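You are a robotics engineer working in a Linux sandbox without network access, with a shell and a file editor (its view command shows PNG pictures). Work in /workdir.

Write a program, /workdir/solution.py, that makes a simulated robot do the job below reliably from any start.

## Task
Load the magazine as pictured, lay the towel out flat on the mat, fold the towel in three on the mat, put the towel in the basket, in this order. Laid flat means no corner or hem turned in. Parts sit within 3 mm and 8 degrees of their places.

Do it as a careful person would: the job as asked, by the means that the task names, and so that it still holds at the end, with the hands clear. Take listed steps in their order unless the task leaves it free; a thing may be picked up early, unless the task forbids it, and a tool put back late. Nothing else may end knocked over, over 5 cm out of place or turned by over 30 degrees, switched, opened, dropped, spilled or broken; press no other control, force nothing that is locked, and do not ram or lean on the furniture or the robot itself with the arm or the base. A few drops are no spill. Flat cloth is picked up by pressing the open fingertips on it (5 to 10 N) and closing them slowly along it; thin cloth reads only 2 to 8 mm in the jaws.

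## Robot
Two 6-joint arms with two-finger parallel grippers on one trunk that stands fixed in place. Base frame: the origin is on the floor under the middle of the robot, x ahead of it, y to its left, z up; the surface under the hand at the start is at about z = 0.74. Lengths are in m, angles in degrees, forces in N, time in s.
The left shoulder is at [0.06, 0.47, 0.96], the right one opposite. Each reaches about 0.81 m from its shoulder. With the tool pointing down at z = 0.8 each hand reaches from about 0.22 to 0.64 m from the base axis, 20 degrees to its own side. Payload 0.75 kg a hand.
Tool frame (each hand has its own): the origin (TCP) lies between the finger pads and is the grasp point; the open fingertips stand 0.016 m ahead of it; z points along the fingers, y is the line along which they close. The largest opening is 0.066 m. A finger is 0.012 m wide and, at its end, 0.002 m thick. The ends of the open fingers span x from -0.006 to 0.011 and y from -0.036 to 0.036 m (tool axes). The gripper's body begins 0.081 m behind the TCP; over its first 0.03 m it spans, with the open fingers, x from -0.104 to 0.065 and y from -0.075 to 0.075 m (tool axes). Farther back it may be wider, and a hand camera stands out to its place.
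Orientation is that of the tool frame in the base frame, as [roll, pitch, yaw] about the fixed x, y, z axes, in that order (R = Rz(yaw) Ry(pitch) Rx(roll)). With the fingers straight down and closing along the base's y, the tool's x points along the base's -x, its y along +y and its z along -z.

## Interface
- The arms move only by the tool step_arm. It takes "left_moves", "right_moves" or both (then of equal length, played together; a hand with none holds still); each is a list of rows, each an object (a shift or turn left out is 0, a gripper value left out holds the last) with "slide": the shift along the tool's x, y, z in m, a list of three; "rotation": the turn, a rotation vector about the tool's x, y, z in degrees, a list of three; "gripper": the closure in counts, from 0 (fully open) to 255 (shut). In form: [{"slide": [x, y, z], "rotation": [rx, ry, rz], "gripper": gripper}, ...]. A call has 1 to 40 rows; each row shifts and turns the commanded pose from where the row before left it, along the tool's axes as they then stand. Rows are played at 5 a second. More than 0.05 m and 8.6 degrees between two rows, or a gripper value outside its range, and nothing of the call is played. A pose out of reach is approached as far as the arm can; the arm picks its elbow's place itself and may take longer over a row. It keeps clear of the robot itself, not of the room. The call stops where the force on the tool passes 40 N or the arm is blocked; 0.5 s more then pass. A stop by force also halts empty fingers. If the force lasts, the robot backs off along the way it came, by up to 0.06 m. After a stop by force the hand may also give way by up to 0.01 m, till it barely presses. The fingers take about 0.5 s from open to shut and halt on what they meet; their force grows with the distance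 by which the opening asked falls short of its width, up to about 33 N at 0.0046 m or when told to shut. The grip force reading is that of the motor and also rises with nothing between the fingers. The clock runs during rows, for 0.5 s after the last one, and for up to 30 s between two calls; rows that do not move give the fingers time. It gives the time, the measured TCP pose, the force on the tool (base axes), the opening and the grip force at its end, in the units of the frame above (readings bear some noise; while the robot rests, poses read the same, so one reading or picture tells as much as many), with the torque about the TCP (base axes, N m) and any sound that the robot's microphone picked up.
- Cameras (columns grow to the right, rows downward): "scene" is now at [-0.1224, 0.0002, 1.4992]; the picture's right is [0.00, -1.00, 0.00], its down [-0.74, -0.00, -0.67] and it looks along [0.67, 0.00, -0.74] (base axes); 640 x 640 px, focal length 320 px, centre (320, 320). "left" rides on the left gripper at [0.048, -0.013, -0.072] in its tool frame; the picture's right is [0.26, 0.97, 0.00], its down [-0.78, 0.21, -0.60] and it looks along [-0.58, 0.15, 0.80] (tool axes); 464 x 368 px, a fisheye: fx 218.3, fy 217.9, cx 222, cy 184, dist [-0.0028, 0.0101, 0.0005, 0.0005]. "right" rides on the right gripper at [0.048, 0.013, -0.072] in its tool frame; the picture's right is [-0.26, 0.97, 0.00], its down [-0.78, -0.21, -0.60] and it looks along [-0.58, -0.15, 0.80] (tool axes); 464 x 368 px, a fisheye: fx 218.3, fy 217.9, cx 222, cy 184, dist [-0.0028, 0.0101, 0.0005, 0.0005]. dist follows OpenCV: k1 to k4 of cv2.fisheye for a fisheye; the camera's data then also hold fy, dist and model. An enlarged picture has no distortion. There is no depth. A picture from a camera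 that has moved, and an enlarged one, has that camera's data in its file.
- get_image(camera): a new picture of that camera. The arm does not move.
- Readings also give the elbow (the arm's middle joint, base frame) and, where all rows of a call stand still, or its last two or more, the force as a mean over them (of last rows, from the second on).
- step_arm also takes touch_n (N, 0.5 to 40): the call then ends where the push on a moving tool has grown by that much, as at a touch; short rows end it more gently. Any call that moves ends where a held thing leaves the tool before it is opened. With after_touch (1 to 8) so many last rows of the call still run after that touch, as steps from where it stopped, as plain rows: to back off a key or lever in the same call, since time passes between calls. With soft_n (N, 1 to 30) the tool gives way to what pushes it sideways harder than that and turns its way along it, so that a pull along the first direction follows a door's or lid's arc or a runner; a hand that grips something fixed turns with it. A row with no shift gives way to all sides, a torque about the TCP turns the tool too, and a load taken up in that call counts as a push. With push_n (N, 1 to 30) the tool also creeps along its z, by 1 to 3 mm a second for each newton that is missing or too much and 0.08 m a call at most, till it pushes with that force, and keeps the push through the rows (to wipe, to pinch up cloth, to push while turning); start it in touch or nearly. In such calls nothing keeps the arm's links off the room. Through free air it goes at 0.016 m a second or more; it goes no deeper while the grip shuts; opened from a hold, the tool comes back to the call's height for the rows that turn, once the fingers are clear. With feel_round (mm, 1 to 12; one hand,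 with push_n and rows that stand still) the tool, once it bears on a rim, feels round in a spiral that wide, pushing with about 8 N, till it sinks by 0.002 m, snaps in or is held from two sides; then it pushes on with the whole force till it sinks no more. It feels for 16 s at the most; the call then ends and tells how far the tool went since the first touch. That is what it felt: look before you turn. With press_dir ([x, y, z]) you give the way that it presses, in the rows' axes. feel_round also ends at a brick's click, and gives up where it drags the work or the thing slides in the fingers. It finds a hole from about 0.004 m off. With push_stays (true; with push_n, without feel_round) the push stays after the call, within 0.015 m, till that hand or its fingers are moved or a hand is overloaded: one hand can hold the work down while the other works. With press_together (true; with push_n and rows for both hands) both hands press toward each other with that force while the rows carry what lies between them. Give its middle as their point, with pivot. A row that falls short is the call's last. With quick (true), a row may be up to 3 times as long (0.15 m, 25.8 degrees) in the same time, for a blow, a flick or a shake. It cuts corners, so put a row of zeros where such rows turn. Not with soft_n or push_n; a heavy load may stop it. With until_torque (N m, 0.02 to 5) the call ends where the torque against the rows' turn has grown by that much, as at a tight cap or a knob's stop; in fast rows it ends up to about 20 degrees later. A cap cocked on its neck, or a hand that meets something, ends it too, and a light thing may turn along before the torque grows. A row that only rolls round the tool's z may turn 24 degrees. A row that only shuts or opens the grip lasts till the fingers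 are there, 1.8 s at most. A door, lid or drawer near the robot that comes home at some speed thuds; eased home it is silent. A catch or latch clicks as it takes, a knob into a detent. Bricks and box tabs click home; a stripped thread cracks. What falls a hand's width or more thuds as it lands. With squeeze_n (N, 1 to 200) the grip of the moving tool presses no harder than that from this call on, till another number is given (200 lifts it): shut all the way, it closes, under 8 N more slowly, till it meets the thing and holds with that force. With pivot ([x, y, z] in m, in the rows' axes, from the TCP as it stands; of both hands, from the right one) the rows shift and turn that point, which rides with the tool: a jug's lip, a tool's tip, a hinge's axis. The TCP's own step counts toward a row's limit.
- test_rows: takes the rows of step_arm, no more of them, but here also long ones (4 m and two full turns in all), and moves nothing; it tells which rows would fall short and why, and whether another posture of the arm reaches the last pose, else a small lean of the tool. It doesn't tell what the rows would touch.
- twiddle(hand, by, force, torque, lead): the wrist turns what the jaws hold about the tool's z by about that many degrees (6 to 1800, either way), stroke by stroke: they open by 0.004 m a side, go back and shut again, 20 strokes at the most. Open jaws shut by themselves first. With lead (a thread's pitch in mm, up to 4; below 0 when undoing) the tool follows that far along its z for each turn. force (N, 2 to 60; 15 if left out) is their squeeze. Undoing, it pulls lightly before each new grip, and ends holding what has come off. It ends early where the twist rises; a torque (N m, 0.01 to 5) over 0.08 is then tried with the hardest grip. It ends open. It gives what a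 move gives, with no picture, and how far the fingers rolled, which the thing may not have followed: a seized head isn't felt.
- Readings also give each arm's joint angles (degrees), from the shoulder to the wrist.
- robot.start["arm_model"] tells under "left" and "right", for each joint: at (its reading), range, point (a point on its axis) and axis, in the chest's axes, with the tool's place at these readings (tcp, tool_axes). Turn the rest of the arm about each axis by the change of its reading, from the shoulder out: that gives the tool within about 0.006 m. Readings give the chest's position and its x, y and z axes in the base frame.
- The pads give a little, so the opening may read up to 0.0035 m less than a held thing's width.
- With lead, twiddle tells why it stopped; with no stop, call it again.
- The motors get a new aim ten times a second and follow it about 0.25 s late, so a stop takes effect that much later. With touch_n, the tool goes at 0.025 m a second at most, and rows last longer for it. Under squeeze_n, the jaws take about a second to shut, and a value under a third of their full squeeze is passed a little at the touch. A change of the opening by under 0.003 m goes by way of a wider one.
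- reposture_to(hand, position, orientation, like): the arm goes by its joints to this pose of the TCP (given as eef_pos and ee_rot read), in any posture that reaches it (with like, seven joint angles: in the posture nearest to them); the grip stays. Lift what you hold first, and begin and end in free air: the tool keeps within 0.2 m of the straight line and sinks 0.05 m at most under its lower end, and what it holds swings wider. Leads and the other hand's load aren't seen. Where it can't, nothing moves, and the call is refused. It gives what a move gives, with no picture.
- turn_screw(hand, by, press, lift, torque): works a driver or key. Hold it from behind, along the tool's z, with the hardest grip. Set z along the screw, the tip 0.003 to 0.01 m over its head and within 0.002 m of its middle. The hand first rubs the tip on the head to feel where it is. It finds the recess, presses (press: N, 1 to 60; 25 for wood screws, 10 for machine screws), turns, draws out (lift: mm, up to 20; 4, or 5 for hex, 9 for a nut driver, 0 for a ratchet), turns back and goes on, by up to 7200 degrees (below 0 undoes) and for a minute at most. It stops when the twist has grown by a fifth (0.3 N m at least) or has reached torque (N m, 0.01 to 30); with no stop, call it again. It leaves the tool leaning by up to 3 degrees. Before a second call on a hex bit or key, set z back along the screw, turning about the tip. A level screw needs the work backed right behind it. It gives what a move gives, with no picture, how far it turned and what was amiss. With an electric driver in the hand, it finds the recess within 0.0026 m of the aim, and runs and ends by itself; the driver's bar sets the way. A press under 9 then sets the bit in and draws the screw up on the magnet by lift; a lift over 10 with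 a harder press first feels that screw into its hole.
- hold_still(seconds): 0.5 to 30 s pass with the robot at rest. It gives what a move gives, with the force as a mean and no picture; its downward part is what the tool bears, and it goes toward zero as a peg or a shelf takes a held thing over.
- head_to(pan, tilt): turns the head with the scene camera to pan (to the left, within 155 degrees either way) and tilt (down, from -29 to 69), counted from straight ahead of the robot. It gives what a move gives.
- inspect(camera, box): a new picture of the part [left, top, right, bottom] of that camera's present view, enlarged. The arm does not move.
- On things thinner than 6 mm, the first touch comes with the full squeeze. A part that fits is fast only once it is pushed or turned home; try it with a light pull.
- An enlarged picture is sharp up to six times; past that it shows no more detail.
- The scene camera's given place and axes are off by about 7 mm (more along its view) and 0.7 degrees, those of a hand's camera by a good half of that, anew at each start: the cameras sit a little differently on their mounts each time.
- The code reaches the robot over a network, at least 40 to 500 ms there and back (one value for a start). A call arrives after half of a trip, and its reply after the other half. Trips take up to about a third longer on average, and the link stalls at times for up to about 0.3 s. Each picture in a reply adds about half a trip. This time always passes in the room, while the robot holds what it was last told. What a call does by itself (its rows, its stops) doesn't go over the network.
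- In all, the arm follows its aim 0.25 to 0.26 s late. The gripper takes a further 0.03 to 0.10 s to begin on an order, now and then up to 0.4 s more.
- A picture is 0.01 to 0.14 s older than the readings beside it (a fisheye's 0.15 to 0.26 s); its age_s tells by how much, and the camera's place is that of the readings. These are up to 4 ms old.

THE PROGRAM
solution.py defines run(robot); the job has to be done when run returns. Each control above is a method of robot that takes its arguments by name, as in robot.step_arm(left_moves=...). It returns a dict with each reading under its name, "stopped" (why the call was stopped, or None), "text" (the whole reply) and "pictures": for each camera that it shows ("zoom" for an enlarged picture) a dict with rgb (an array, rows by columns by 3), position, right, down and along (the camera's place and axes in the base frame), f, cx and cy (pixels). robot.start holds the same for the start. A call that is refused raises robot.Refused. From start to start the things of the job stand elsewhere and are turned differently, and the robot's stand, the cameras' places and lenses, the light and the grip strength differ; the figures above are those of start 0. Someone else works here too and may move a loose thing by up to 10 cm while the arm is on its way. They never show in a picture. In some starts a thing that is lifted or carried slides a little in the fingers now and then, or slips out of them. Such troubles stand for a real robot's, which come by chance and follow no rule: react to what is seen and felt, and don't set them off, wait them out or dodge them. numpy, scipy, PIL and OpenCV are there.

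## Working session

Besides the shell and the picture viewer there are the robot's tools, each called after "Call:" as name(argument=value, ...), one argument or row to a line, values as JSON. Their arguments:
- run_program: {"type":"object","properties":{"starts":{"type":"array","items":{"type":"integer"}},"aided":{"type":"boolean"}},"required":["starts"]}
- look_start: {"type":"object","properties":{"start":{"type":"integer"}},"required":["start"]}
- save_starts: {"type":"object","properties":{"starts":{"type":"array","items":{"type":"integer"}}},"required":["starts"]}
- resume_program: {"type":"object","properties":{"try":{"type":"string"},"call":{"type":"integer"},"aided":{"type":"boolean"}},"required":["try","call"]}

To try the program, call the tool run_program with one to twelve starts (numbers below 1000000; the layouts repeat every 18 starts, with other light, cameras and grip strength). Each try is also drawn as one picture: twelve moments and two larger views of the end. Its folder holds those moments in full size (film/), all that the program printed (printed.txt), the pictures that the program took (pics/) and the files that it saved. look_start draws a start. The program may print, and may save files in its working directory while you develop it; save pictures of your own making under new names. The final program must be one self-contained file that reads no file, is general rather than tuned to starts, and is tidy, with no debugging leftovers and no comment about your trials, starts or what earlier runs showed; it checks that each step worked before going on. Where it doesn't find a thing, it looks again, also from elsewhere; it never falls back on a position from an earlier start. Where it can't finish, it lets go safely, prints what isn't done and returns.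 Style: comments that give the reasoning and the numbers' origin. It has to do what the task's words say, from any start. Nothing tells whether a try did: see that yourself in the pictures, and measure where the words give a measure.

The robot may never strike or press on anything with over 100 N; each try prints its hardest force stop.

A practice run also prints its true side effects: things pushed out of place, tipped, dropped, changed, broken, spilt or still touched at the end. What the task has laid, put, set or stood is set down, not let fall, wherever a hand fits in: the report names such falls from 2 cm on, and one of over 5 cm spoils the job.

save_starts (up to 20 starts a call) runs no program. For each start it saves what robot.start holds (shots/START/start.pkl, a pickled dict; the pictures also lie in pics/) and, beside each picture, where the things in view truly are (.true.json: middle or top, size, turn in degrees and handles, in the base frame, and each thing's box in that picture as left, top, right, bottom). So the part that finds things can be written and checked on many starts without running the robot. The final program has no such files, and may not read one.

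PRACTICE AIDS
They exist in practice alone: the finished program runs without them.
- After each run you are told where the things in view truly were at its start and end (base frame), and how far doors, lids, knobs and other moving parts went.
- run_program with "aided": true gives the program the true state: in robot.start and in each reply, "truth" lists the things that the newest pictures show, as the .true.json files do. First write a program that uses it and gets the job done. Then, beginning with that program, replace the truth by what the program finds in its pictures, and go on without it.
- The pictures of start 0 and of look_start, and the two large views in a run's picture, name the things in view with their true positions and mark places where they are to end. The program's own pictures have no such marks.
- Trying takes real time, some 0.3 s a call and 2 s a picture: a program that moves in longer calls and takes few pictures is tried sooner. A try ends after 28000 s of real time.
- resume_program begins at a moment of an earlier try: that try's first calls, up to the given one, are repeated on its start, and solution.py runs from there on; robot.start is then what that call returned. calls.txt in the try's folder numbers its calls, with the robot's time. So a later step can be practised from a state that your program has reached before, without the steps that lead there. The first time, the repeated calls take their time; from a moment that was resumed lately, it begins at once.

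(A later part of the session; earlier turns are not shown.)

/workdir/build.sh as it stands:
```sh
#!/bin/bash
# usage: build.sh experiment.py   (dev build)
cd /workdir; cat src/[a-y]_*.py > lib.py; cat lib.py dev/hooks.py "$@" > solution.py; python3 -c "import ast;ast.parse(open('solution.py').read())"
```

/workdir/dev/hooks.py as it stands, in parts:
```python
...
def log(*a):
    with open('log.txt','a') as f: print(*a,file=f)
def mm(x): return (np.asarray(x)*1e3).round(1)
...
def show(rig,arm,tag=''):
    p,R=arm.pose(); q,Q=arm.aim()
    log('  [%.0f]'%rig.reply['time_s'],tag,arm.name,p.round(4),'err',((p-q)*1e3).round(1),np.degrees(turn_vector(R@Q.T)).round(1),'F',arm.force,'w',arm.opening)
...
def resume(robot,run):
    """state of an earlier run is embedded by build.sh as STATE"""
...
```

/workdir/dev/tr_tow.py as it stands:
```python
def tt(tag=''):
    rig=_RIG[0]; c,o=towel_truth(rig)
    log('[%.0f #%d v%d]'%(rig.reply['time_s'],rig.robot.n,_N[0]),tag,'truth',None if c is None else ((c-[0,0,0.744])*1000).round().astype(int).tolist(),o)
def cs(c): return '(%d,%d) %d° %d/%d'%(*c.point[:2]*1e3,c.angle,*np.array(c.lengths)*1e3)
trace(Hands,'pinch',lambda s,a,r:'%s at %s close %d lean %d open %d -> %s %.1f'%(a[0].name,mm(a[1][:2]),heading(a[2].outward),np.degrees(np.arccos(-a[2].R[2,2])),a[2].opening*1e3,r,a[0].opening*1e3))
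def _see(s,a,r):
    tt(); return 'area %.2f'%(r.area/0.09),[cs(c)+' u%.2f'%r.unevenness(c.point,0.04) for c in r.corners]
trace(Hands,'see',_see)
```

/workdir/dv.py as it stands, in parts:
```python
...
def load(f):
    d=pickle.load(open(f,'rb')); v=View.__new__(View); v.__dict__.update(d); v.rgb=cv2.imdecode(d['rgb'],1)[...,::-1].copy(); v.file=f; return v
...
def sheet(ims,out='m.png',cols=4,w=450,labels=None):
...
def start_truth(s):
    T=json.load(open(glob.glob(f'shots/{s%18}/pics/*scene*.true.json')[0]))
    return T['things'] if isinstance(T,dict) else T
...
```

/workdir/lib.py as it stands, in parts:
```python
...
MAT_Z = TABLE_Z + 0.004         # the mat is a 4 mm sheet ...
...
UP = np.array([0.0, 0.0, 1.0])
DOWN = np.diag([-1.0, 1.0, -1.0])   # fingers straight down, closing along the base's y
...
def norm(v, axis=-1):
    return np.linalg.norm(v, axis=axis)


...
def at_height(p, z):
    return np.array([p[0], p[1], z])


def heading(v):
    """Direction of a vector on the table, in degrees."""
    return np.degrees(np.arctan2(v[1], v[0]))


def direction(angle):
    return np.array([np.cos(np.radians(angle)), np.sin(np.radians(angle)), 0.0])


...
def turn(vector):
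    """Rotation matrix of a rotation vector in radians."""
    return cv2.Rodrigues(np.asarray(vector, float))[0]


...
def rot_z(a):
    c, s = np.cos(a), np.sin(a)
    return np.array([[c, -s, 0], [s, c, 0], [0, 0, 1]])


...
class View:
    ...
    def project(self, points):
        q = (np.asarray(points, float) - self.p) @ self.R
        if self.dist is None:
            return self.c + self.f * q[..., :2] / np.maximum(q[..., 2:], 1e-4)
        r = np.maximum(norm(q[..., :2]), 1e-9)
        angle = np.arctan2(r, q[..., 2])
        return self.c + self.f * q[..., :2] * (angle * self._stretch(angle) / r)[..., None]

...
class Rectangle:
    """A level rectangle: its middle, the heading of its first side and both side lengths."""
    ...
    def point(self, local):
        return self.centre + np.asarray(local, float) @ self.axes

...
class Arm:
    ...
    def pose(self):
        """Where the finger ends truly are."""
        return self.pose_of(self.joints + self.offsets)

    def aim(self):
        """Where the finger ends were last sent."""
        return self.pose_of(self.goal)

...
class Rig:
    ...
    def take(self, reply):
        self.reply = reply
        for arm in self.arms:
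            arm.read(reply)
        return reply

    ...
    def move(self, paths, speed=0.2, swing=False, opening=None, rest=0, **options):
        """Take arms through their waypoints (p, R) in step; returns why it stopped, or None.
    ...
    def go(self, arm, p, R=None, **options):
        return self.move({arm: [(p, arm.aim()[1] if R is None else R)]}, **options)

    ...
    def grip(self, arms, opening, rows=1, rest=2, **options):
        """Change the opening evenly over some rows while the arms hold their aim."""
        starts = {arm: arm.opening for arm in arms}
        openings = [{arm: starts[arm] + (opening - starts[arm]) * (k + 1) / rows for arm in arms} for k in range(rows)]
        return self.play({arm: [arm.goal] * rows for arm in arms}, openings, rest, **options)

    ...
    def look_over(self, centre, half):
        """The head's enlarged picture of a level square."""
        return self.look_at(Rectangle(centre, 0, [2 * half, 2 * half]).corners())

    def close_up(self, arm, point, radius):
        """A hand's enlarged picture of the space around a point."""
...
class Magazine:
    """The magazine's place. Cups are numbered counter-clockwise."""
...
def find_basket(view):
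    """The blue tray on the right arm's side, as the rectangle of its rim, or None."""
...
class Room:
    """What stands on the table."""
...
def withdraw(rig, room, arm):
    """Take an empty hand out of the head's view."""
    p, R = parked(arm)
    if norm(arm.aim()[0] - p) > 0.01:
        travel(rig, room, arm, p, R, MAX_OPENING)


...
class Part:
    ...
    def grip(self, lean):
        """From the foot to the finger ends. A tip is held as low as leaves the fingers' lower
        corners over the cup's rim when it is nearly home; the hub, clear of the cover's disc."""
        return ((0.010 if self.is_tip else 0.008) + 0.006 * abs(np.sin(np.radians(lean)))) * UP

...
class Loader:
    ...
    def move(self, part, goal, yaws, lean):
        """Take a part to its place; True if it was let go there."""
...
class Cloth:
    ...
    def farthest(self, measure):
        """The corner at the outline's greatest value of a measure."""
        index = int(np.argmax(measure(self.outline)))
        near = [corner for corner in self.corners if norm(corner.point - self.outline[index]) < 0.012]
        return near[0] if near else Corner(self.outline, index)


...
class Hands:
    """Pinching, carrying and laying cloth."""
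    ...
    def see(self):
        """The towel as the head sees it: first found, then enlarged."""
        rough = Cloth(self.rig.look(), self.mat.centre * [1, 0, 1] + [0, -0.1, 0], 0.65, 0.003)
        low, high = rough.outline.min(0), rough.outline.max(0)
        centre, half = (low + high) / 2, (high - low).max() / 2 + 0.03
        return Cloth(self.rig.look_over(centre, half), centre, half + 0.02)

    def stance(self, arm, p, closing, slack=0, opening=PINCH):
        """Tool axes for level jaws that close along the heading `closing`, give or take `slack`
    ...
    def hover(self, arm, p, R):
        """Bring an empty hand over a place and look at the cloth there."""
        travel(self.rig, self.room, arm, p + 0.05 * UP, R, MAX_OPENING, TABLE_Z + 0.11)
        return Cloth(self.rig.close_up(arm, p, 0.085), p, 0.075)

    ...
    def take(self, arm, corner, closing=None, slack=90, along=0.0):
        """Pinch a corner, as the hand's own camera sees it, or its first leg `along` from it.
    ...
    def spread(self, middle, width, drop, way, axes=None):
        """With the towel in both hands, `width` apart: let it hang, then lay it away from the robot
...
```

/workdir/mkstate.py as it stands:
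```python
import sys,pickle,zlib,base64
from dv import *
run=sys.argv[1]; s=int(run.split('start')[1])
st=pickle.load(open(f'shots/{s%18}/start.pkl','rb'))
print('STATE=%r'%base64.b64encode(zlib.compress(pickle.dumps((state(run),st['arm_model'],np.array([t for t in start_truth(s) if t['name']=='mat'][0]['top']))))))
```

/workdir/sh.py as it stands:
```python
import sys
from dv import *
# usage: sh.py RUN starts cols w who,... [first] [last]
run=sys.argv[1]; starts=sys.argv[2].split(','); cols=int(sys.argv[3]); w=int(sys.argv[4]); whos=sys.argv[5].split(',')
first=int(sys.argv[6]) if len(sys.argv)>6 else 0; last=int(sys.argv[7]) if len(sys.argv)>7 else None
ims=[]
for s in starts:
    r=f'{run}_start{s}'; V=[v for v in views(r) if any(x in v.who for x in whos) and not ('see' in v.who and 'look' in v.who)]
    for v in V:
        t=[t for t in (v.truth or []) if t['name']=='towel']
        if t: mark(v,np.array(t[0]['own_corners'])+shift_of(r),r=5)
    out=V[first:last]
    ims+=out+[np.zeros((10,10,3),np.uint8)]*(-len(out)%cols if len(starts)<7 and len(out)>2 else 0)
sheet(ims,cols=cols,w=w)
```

View /workdir/m.png

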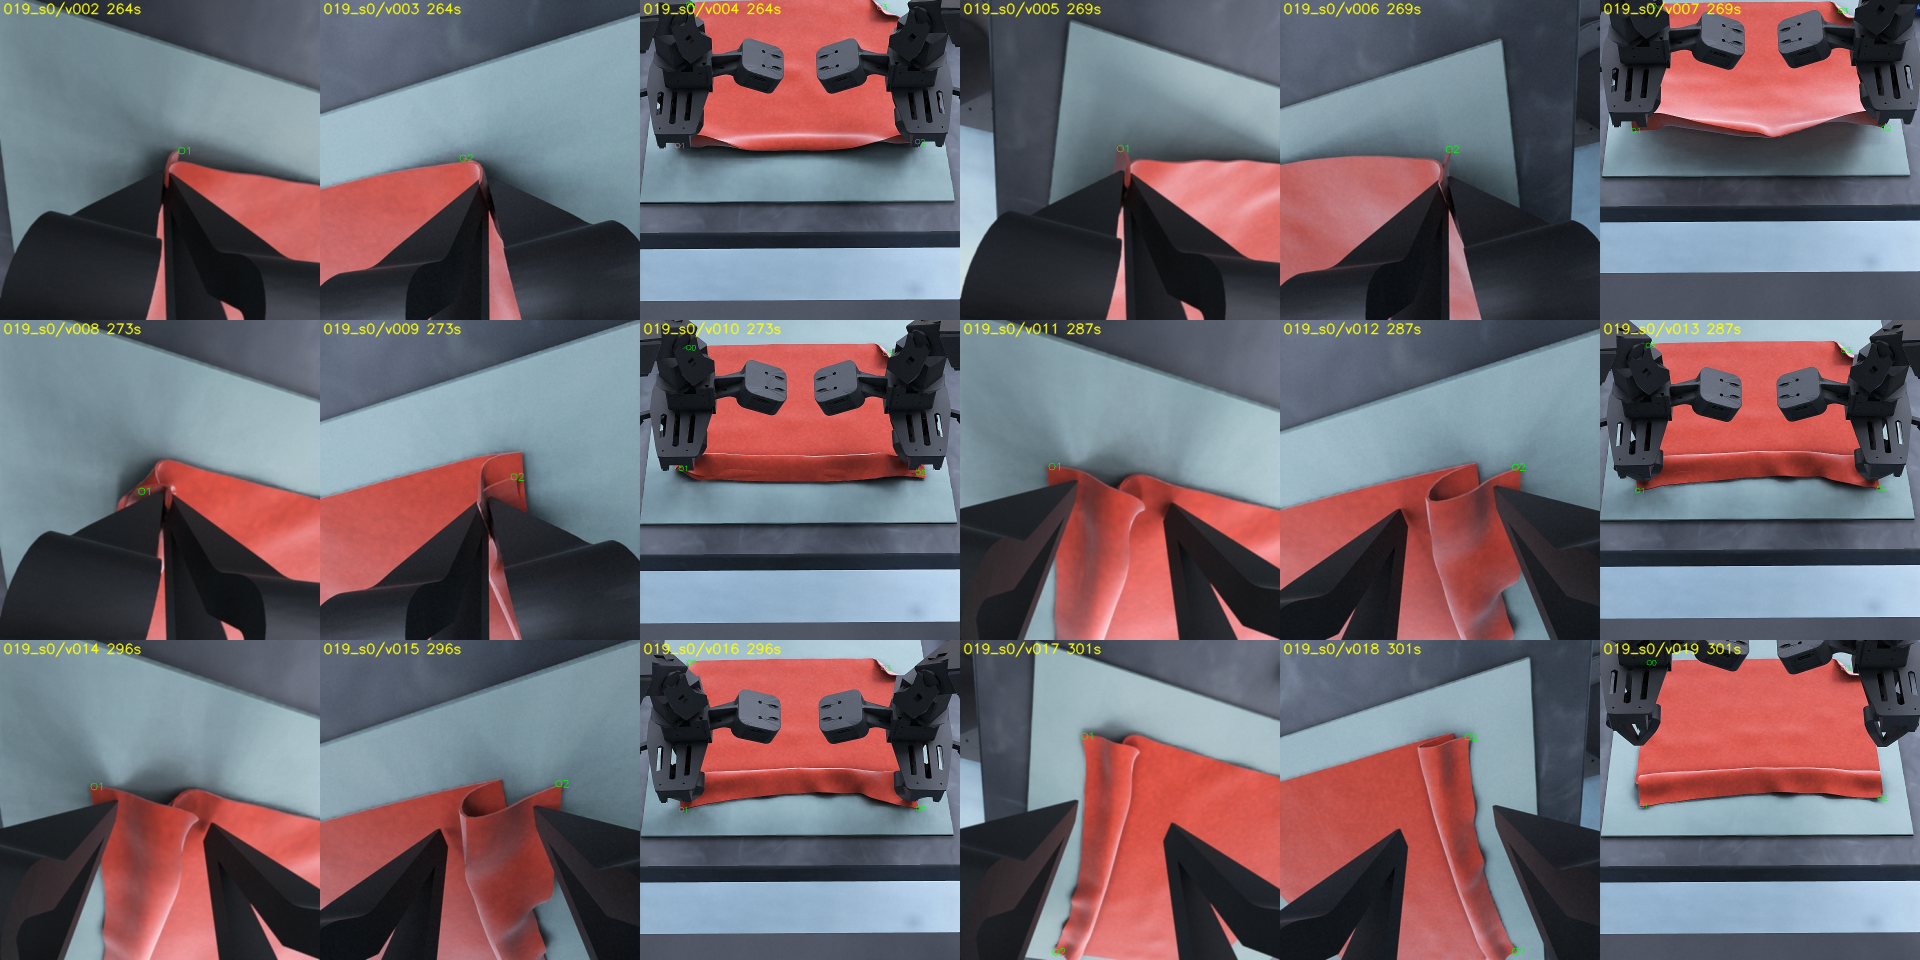

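```bash
cd /workdir; cat > dev/pk.py <<'E'
def peek(rig,*arms,head=True):
    for a in arms:
        p=a.pose()[0]; rig.close_up(a,p,0.05)
    if head: rig.look_over(at_height((rig.left.pose()[0]+rig.right.pose()[0])/2,0.745),0.17)
    tt()
X=np.array([1.,0,0]); Y=np.array([0,1.,0])
def setup(robot):
    rig,mat=resume(robot,0); room=Room.__new__(Room); room.mat=mat; room.posts=[]
    room.card=Rectangle(mat.centre+[0.22,0.15,0],0,[0,0.42]); room.magazine=Magazine(mat.centre[0]+0.07,mat.centre[1]+0.288,0); room.basket=find_basket(rig.scene)
    return rig,mat,room,Hands(rig,room)
E
cat > dev/e19.py <<'E'
def main(robot):
    rig,mat,room,H=setup(robot); L,Rr=rig.arms
    # rub
    p=np.array([0.583,-0.112,MAT_Z]); R=H.stance(Rr,p+[0.04,-0.04,0],45,0); log('lean',np.degrees(np.arccos(-R[2,2])))
    H.hover(Rr,p,R); rig.grip([Rr],0.0); 
    for dz in (6,3,0,-2,-4,-6):
        rig.go(Rr,p-0.02*X+0.02*Y+dz*1e-3*UP,R,speed=0.03,rest=3); show(rig,Rr,'dz %d'%dz)
    rig.go(Rr,p-0.015*X+0.015*Y+0.004*UP,R,speed=0.03,rest=1); peek(rig,Rr,head=False)
    rig.go(Rr,p+0.01*X-0.01*Y+0.004*UP,R,speed=0.03,rest=1); peek(rig,Rr,head=False)
    rig.go(Rr,p+0.04*X-0.04*Y+0.004*UP,R,speed=0.03,rest=1); peek(rig,Rr,head=False)
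    rig.go(Rr,p+0.04*X-0.04*Y+0.05*UP,R,speed=0.1,rest=1,opening=0.066); peek(rig,Rr,head=False)
    withdraw(rig,room,Rr); cl=H.see()
    C={a:cl.farthest(lambda o:-o[:,0]+a.side*o[:,1]) for a in rig.arms}
    hem=heading(C[L].point-C[Rr].point); log('hem',hem,[cs(c) for c in C.values()])
    for a in rig.arms:
        if not H.take(a,C[a],hem,0): return print('no near',a.name)
    peek(rig,L,Rr)
    d=norm((L.pose()[0]-Rr.pose()[0])[:2]); log('width',d)
    mid=(L.pose()[0]+Rr.pose()[0])/2
    for w in d+np.arange(0,0.06,0.01):
        rig.move({a:[(at_height(mid+a.side*w/2*Y,0.80),a.aim()[1])] for a in rig.arms},speed=0.05,rest=2); got=norm(L.pose()[0]-Rr.pose()[0]); log('w',mm(w),mm(got),L.force,Rr.force,L.opening,Rr.opening)
        if w-got>0.009: break
    peek(rig,L,Rr)
    H.spread(mat.point([-0.14,0.0]),got,0.29,-1,{a:rot_z(np.radians(mat.yaw+90-hem))@H.grips[a].R for a in rig.arms}); peek(rig,L,Rr); log('call',rig.robot.n)
    P={a:(a.aim()[0],rot_x(-a.side*0.3)@a.aim()[1]) for a in rig.arms}
    rig.move({a:[(at_height(P[a][0],0.765),P[a][1]),(at_height(P[a][0]-a.side*0.012*Y,0.744),P[a][1])] for a in rig.arms},speed=0.04,rest=1); peek(rig,L,Rr)
    for k in range(1,5):
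        rig.move({a:[(at_height(P[a][0]-a.side*0.012*Y,0.742+0.0012*k),P[a][1])] for a in rig.arms},speed=0.04,opening=0.008*k)
    peek(rig,L,Rr)
    rig.move({a:[(at_height(P[a][0]+a.side*0.01*Y,0.747),P[a][1])] for a in rig.arms},speed=0.03,rest=1); [show(rig,a) for a in rig.arms]; peek(rig,L,Rr)
    rig.move({a:[(at_height(a.aim()[0],0.80),P[a][1])] for a in rig.arms},speed=0.08); peek(rig,L,Rr)
def rot_x(a): return turn([a,0,0])
E
python3 mkstate.py 018_start0 > dev/st.py; ./build.sh dev/st.py dev/tr_tow.py dev/pk.py dev/e19.py; python3 -c "
from lib import *
print(turn([-0.3,0,0])@DOWN)"
```

```text
[[-1.          0.          0.        ]
 [ 0.          0.95533649 -0.29552021]
 [ 0.         -0.29552021 -0.95533649]]
```

Call:
resume_program(
  try="018_start0",
  call=91,
  aided=true,
)

```text
start 0: the program ran to its end; ended at 212 s after 6 calls; force stops 0; side effects: none; picture: runs/020_start0/film.png
truly, at the start (base frame, m): plain weld tip middle [0.448, 0.213, 0.751], turned 18.0 degrees; plain weld tip middle [0.493, 0.367, 0.751], turned -99.0 degrees; plain weld tip middle [0.407, 0.33, 0.751], turned 72.0 degrees; plain weld tip middle [0.455, 0.5, 0.751], turned 86.0 degrees; plain weld tip middle [0.417, 0.292, 0.751], turned 19.0 degrees; coated weld tip middle [0.507, 0.185, 0.751], turned -117.0 degrees; coated weld tip middle [0.344, 0.35, 0.751], turned -109.0 degrees; coated weld tip middle [0.396, 0.485, 0.751], turned -16.0 degrees; coated weld tip middle [0.432, 0.372, 0.751], turned 55.0 degrees; coated weld tip middle [0.478, 0.319, 0.751], turned 169.0 degrees; magazine cover middle [0.62, 0.415, 0.75], turned 9.0 degrees; towel middle [0.464, -0.33, 0.759], its own corners [[0.489, -0.303, 0.741], [0.511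, -0.411, 0.741], [0.496, -0.441, 0.748], [0.361, -0.245, 0.741]], 35% lying open; mat top [0.52, -0.025, 0.744], turned -90.0 degrees; basket top [0.672, -0.422, 0.744], turned -93.0 degrees
truly, at the end (base frame, m): plain weld tip middle [0.448, 0.213, 0.751], turned 18.0 degrees; plain weld tip middle [0.493, 0.367, 0.751], turned -99.0 degrees; plain weld tip middle [0.407, 0.33, 0.751], turned 72.0 degrees; plain weld tip middle [0.455, 0.5, 0.751], turned 86.0 degrees; plain weld tip middle [0.417, 0.292, 0.751], turned 19.0 degrees; coated weld tip middle [0.507, 0.185, 0.751], turned -117.0 degrees; coated weld tip middle [0.344, 0.35, 0.751], turned -109.0 degrees; coated weld tip middle [0.396, 0.485, 0.751], turned -16.0 degrees; coated weld tip middle [0.432, 0.372, 0.751], turned 55.0 degrees; coated weld tip middle [0.478, 0.319, 0.751], turned 169.0 degrees; magazine cover middle [0.62, 0.415, 0.75], turned 9.0 degrees; towel middle [0.476, -0.009, 0.745], its own corners [[0.609, 0.136, 0.745], [0.328, 0.137, 0.749], [0.334, -0.154, 0.756], [0.584, -0.117, 0.754]], 97% lying open; mat top [0.52, -0.025, 0.744], turned -90.0 degrees; basket top [0.672, -0.422, 0.744], turned -93.0 degrees
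EXC TypeError("'NoneType' object is not subscriptable") []
wall 8
```

```bash
cd /workdir; sed -i 's|R=H.stance(Rr,p+\[0.04,-0.04,0\],45,0)|R=H.reaching(Rr,p+[0.04,0.02,0.05])[1]|' dev/e19.py; ./build.sh dev/st.py dev/tr_tow.py dev/pk.py dev/e19.py
```

```text
(no output)
```

Call:
resume_program(
  try="018_start0",
  call=91,
  aided=true,
)

```text
start 0: the program ran to its end; ended at 359 s after 91 calls; force stops 0; side effects: none; picture: runs/021_start0/film.png
truly, at the start (base frame, m): plain weld tip middle [0.448, 0.213, 0.751], turned 18.0 degrees; plain weld tip middle [0.493, 0.367, 0.751], turned -99.0 degrees; plain weld tip middle [0.407, 0.33, 0.751], turned 72.0 degrees; plain weld tip middle [0.455, 0.5, 0.751], turned 86.0 degrees; plain weld tip middle [0.417, 0.292, 0.751], turned 19.0 degrees; coated weld tip middle [0.507, 0.185, 0.751], turned -117.0 degrees; coated weld tip middle [0.344, 0.35, 0.751], turned -109.0 degrees; coated weld tip middle [0.396, 0.485, 0.751], turned -16.0 degrees; coated weld tip middle [0.432, 0.372, 0.751], turned 55.0 degrees; coated weld tip middle [0.478, 0.319, 0.751], turned 169.0 degrees; magazine cover middle [0.62, 0.415, 0.75], turned 9.0 degrees; towel middle [0.464, -0.33, 0.759], its own corners [[0.489, -0.303, 0.741], [0.511, -0.411, 0.741], [0.496, -0.441, 0.748], [0.361, -0.245, 0.741]], 35% lying open; mat top [0.52, -0.025, 0.744], turned -90.0 degrees; basket top [0.672, -0.422, 0.744], turned -93.0 degrees
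truly, at the end (base frame, m): plain weld tip middle [0.448, 0.213, 0.751], turned 18.0 degrees; plain weld tip middle [0.493, 0.367, 0.751], turned -99.0 degrees; plain weld tip middle [0.407, 0.33, 0.751], turned 72.0 degrees; plain weld tip middle [0.455, 0.5, 0.751], turned 86.0 degrees; plain weld tip middle [0.417, 0.292, 0.751], turned 19.0 degrees; coated weld tip middle [0.507, 0.185, 0.751], turned -117.0 degrees; coated weld tip middle [0.344, 0.35, 0.751], turned -109.0 degrees; coated weld tip middle [0.396, 0.485, 0.751], turned -16.0 degrees; coated weld tip middle [0.432, 0.372, 0.751], turned 55.0 degrees; coated weld tip middle [0.478, 0.319, 0.751], turned 169.0 degrees; magazine cover middle [0.62, 0.415, 0.75], turned 9.0 degrees; towel middle [0.513, -0.029, 0.747], its own corners [[0.656, 0.112, 0.745], [0.371, 0.109, 0.746], [0.37, -0.164, 0.749], [0.62, -0.164, 0.761]], 92% lying open; mat top [0.52, -0.025, 0.744], turned -90.0 degrees; basket middle [0.672, -0.422, 0.76], turned -93.0 degrees
wall 315
```

```bash
cd /workdir; python3 sh.py 021 0 7 270 peek,hover,spread; cat runs/021_start0/log.txt | cut -c1-200 | head -60
```

```text
lean 29.999999999999993
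  [225] dz 6 right [ 0.5637 -0.0918  0.7508] err [0.7 0.2 0.8] [-0.1 -0.   0.1] F [-4.5 -4.   3.9] w 0.0
  [227] dz 3 right [ 0.5637 -0.0917  0.7504] err [0.7 0.3 3.4] [-0.2 -0.   0.1] F [-10.1  -8.2   6.4] w 0.0
  [229] dz 0 right [ 0.5659 -0.0898  0.7505] err [2.9 2.2 6.5] [ 0.5 -0.7  0. ] F [-2.5 -2.8  8.2] w 0.0
  [231] dz -2 right [ 0.5661 -0.0896  0.7505] err [3.1 2.4 8.5] [ 0.5 -0.7  0. ] F [-13.2 -10.3  10.4] w 0.0
  [232] dz -4 right [ 0.5665 -0.0892  0.7504] err [ 3.5  2.8 10.4] [ 0.5 -0.8  0. ] F [-15.  -12.2  11.1] w 0.0
  [234] dz -6 right [ 0.5667 -0.089   0.7504] err [ 3.7  3.  12.4] [ 0.5 -0.8  0. ] F [-15.  -11.5  12.9] w 0.0
[236 #15 v3]  truth [[610, 139, 1], [328, 139, 5], [336, -152, 12], [586, -115, 11]] 0.98
[239 #17 v4]  truth [[610, 139, 1], [329, 138, 6], [338, -153, 12], [599, -126, 12]] 0.98
[243 #19 v5]  truth [[631, 122, 1], [347, 121, 7], [354, -169, 12], [629, -154, 13]] 0.99
[245 #21 v6]  truth [[647, 104, 1], [363, 108, 7], [365, -182, 12], [635, -172, 25]] 0.98
[253 #25 v8]  truth [[647, 104, 1], [363, 108, 7], [365, -182, 12], [636, -173, 25]] 0.98
[253 #25 v8] see ('area 0.96', ['(370,-183) 103° 47/266 u0.01', '(364,107) 91° 257/164 u0.02', '(648,97) 103° 133/60 u0.03', '(659,-177) 112° 4/144 u0.34', '(632,-188) 155° 176/4 u0.37'])
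hem 91.08085330721892 ['(364,107) 91° 257/164', '(370,-183) 103° 47/266']
[272 #33 v9] pinch left at [370.3  85.1] close 91 lean 0 open 36 -> True 2.2
[290 #41 v10] pinch right at [ 370.9 -157.3] close -88 lean 0 open 36 -> False 0.0
[307 #50 v11] pinch right at [ 370.5 -153.1] close -88 lean 0 open 46 -> True 2.6
[307 #53 v14]  truth [[645, 106, 1], [362, 68, 16], [360, -137, 11], [631, -171, 26]] 0.88
width 0.191631529537318
w 191.6 190.2 [ 0.1 -1.  -6.9] [ 0.1  0.4 -6.9] 0.0022 0.0026
w 201.6 199.8 [ 11.  -16.   -4.8] [10.3 12.1 -4.3] 0.0022 0.0026
w 211.6 209.6 [ 10.9 -14.5  -4.8] [10.2 12.4 -5.3] 0.0022 0.0026
w 221.6 216.1 [ 10.9 -15.6  -3.3] [10.  13.  -4.9] 0.0022 0.0026
w 231.6 219.9 [  9.9 -18.6  -4.8] [ 5.6 12.  -5.2] 0.0022 0.0026
[317 #61 v17]  truth [[633, 105, 1], [358, 77, 42], [358, -151, 43], [620, -169, 25]] 0.89
[334 #69 v21]  truth [[656, 115, 1], [374, 88, 1], [371, -131, 1], [621, -161, 14]] 0.88
call 69
[339 #73 v24]  truth [[656, 115, 1], [372, 87, 1], [372, -133, 0], [620, -162, 14]] 0.88
[348 #80 v27]  truth [[656, 115, 1], [371, 91, 1], [372, -137, 1], [620, -161, 15]] 0.88
  [352]  left [0.3795 0.0924 0.7527] err [-0.  -5.6  5.7] [-0.7 -0.3  0.1] F [  9.8 -10.1  -4.2] w 0.0317
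  [352]  right [ 0.3807 -0.1373  0.7527] err [1.1 4.6 5.7] [ 0.6 -0.6 -0.3] F [ 7.9 10.2 -4.3] w 0.0317
[352 #84 v30]  truth [[656, 115, 1], [372, 110, 0], [371, -161, 1], [620, -161, 17]] 0.92
[356 #88 v33]  truth [[656, 115, 1], [371, 112, 2], [370, -161, 5], [620, -161, 17]] 0.92
```

View /workdir/m.png

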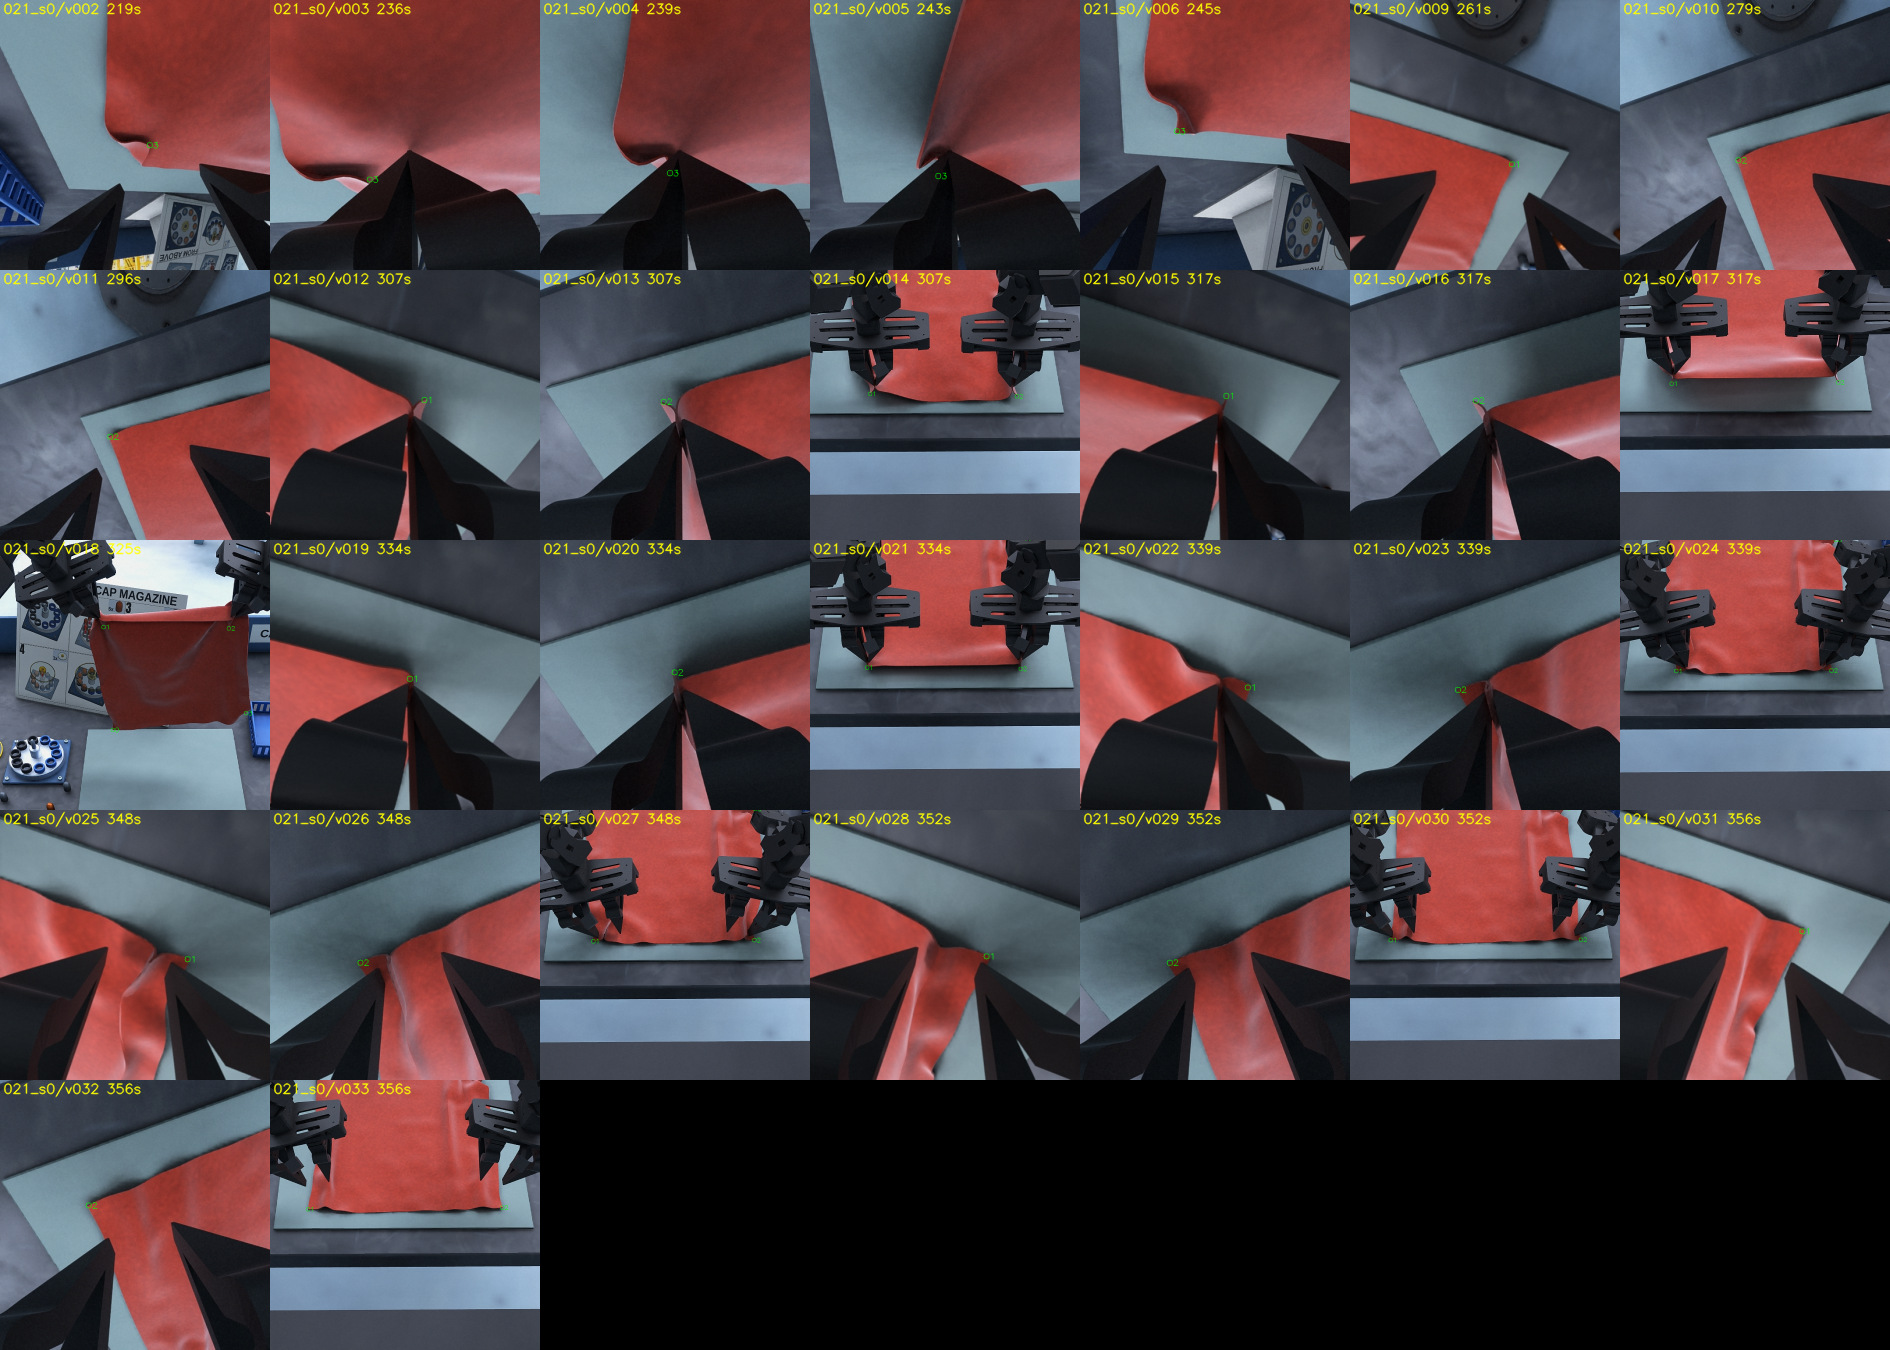

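```bash
cd /workdir; python3 - <<E
from dv import *
ims=[]
for n,c in ((2,(0.59,-0.115,0.75)),(6,(0.635,-0.172,0.755)),(8,(0.635,-0.172,0.755))):
    v=load('runs/021_start0/v%03d.pkl'%n); p=v.project(np.array(c)).astype(int); h=110
    im=cv2.copyMakeBorder(v.rgb,h,h,h,h,0)[p[1]:p[1]+2*h,p[0]:p[0]+2*h]; ims.append(np.clip(im*1.5,0,255).astype(np.uint8))
ims+=[load('runs/021_start0/v%03d.pkl'%n) for n in (8,18,33)]
sheet(ims,cols=3,w=520)
E
tail -3 runs/021_start0/calls.txt; head -3 runs/021_start0/calls.txt
```

```text
180 356.5 s inspect
181 357.2 s inspect
182 358.1 s inspect
1 0.9 s reposture_to
2 2.1 s reposture_to
3 6.1 s step_arm
```

View /workdir/m.png

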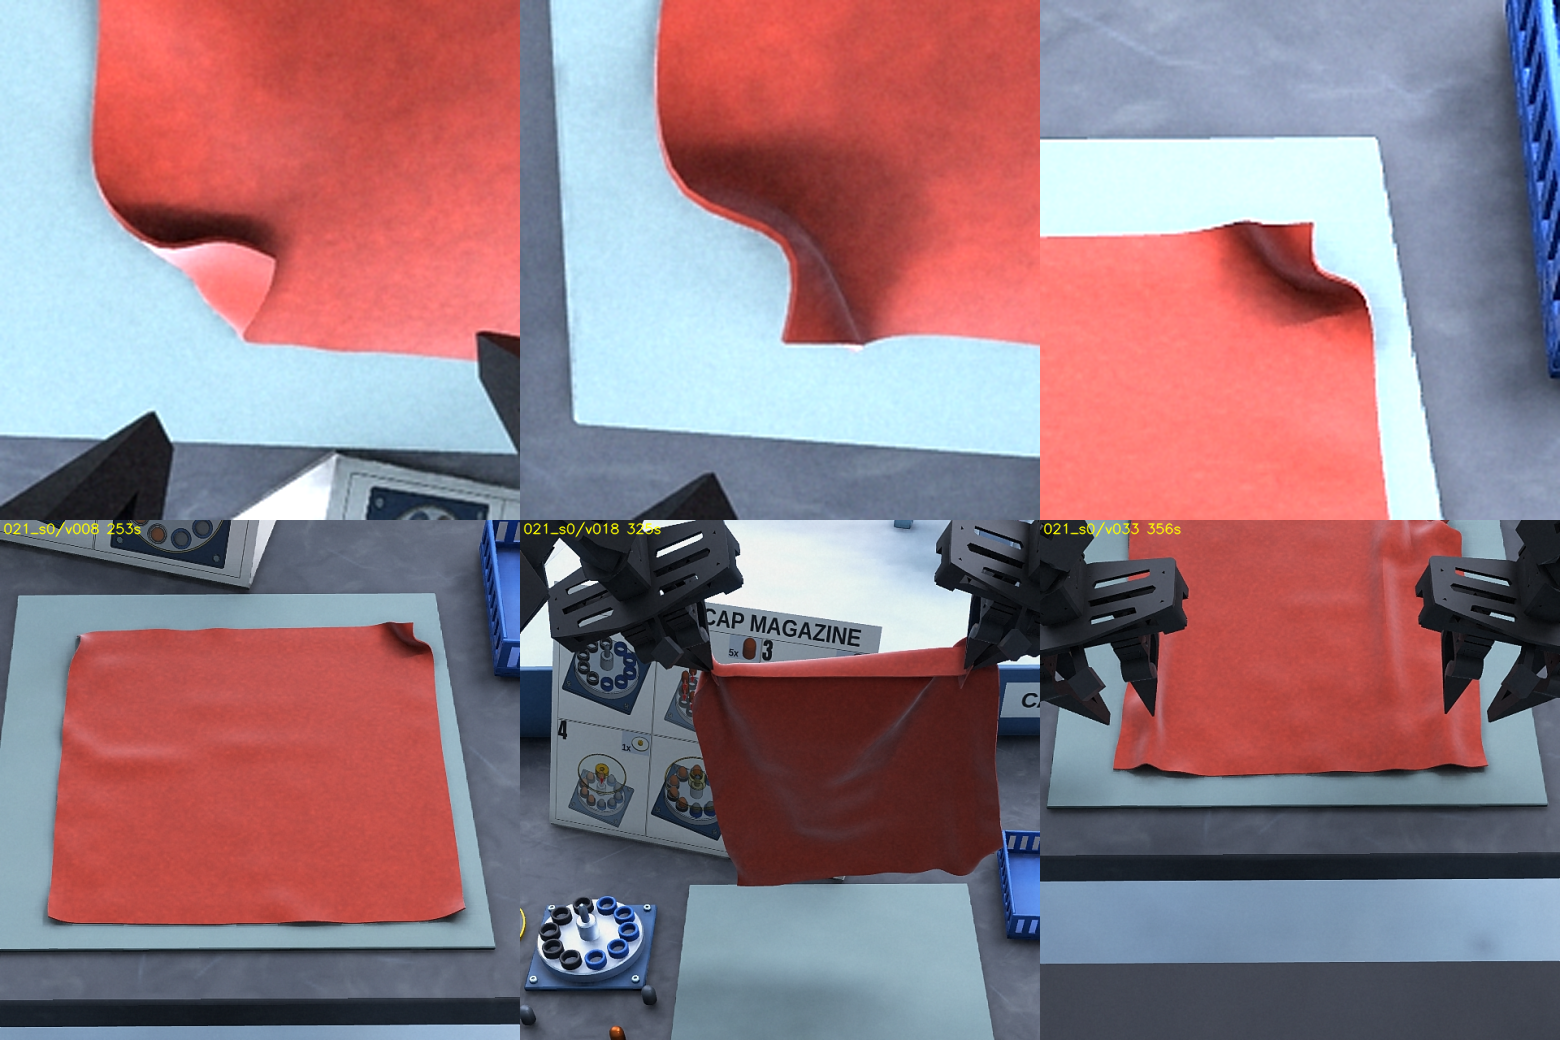

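```bash
cd /workdir; grep -h "stopped" runs/01[678]*/log.txt runs/021*/log.txt | sed 's/^ *\[[0-9]*\] //' | sed 's/[0-9]\+/N/g' | sort | uniq -c | sort -rn | head -8 | cut -c1-330; grep -h -B1 -A3 "left the" runs/018_start0/log.txt | head -20 | cut -c1-330; python3 - <<E
from dv import *
for s in range(18):
    T={t['name']:t for t in start_truth(s)}; b=T['basket']; c=np.array(b.get('top',b.get('middle'))); 
    yaw=b.get('yaw',0); d=direction(yaw)*0.115
    print(s,T['mat']['top'][:2],c[:2],yaw,[round(norm((c+k*d-[0.06,-0.47,0])[:2]),2) for k in (-1,1)], T['towel']['centre'][:2])
E
```

```text
      7 {'stopped': 'stopped in row N (right hand): the held thing left the tool; the commanded pose is now the measured one'}
      1 {'stopped': 'stopped in row N (left hand): the held thing left the tool; the commanded pose is now the measured one'}
0 [0.52, -0.025] [ 0.672 -0.422] -93.0 [np.float64(0.64), np.float64(0.61)] [0.464, -0.33]
1 [0.42, -0.025] [ 0.679 -0.298] -115.0 [np.float64(0.72), np.float64(0.57)] [0.36, -0.33]
2 [0.47, -0.175] [ 0.651 -0.55 ] -95.0 [np.float64(0.6), np.float64(0.61)] [0.374, -0.55]
3 [0.47, -0.075] [ 0.676 -0.469] -106.0 [np.float64(0.66), np.float64(0.59)] [0.388, -0.435]
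4 [0.52, 0.025] [ 0.755 -0.368] -97.0 [np.float64(0.74), np.float64(0.68)] [0.432, -0.29]
5 [0.42, -0.125] [ 0.564 -0.529] -85.0 [np.float64(0.5), np.float64(0.54)] [0.385, -0.507]
6 [0.42, -0.125] [ 0.61  -0.516] -79.0 [np.float64(0.53), np.float64(0.59)] [0.328, -0.431]
7 [0.42, -0.025] [ 0.681 -0.318] -97.0 [np.float64(0.69), np.float64(0.61)] [0.359, -0.375]
8 [0.42, -0.125] [ 0.715 -0.447] -82.0 [np.float64(0.65), np.float64(0.68)] [0.351, -0.501]
9 [0.47, -0.025] [ 0.738 -0.393] -103.0 [np.float64(0.73), np.float64(0.65)] [0.388, -0.425]
10 [0.42, -0.025] [ 0.695 -0.384] -93.0 [np.float64(0.67), np.float64(0.63)] [0.356, -0.396]Traceback (most recent call last):
  File "<stdin>", line 5, in <module>
IndexError: too many indices for array: array is 0-dimensional, but 1 were indexed
```

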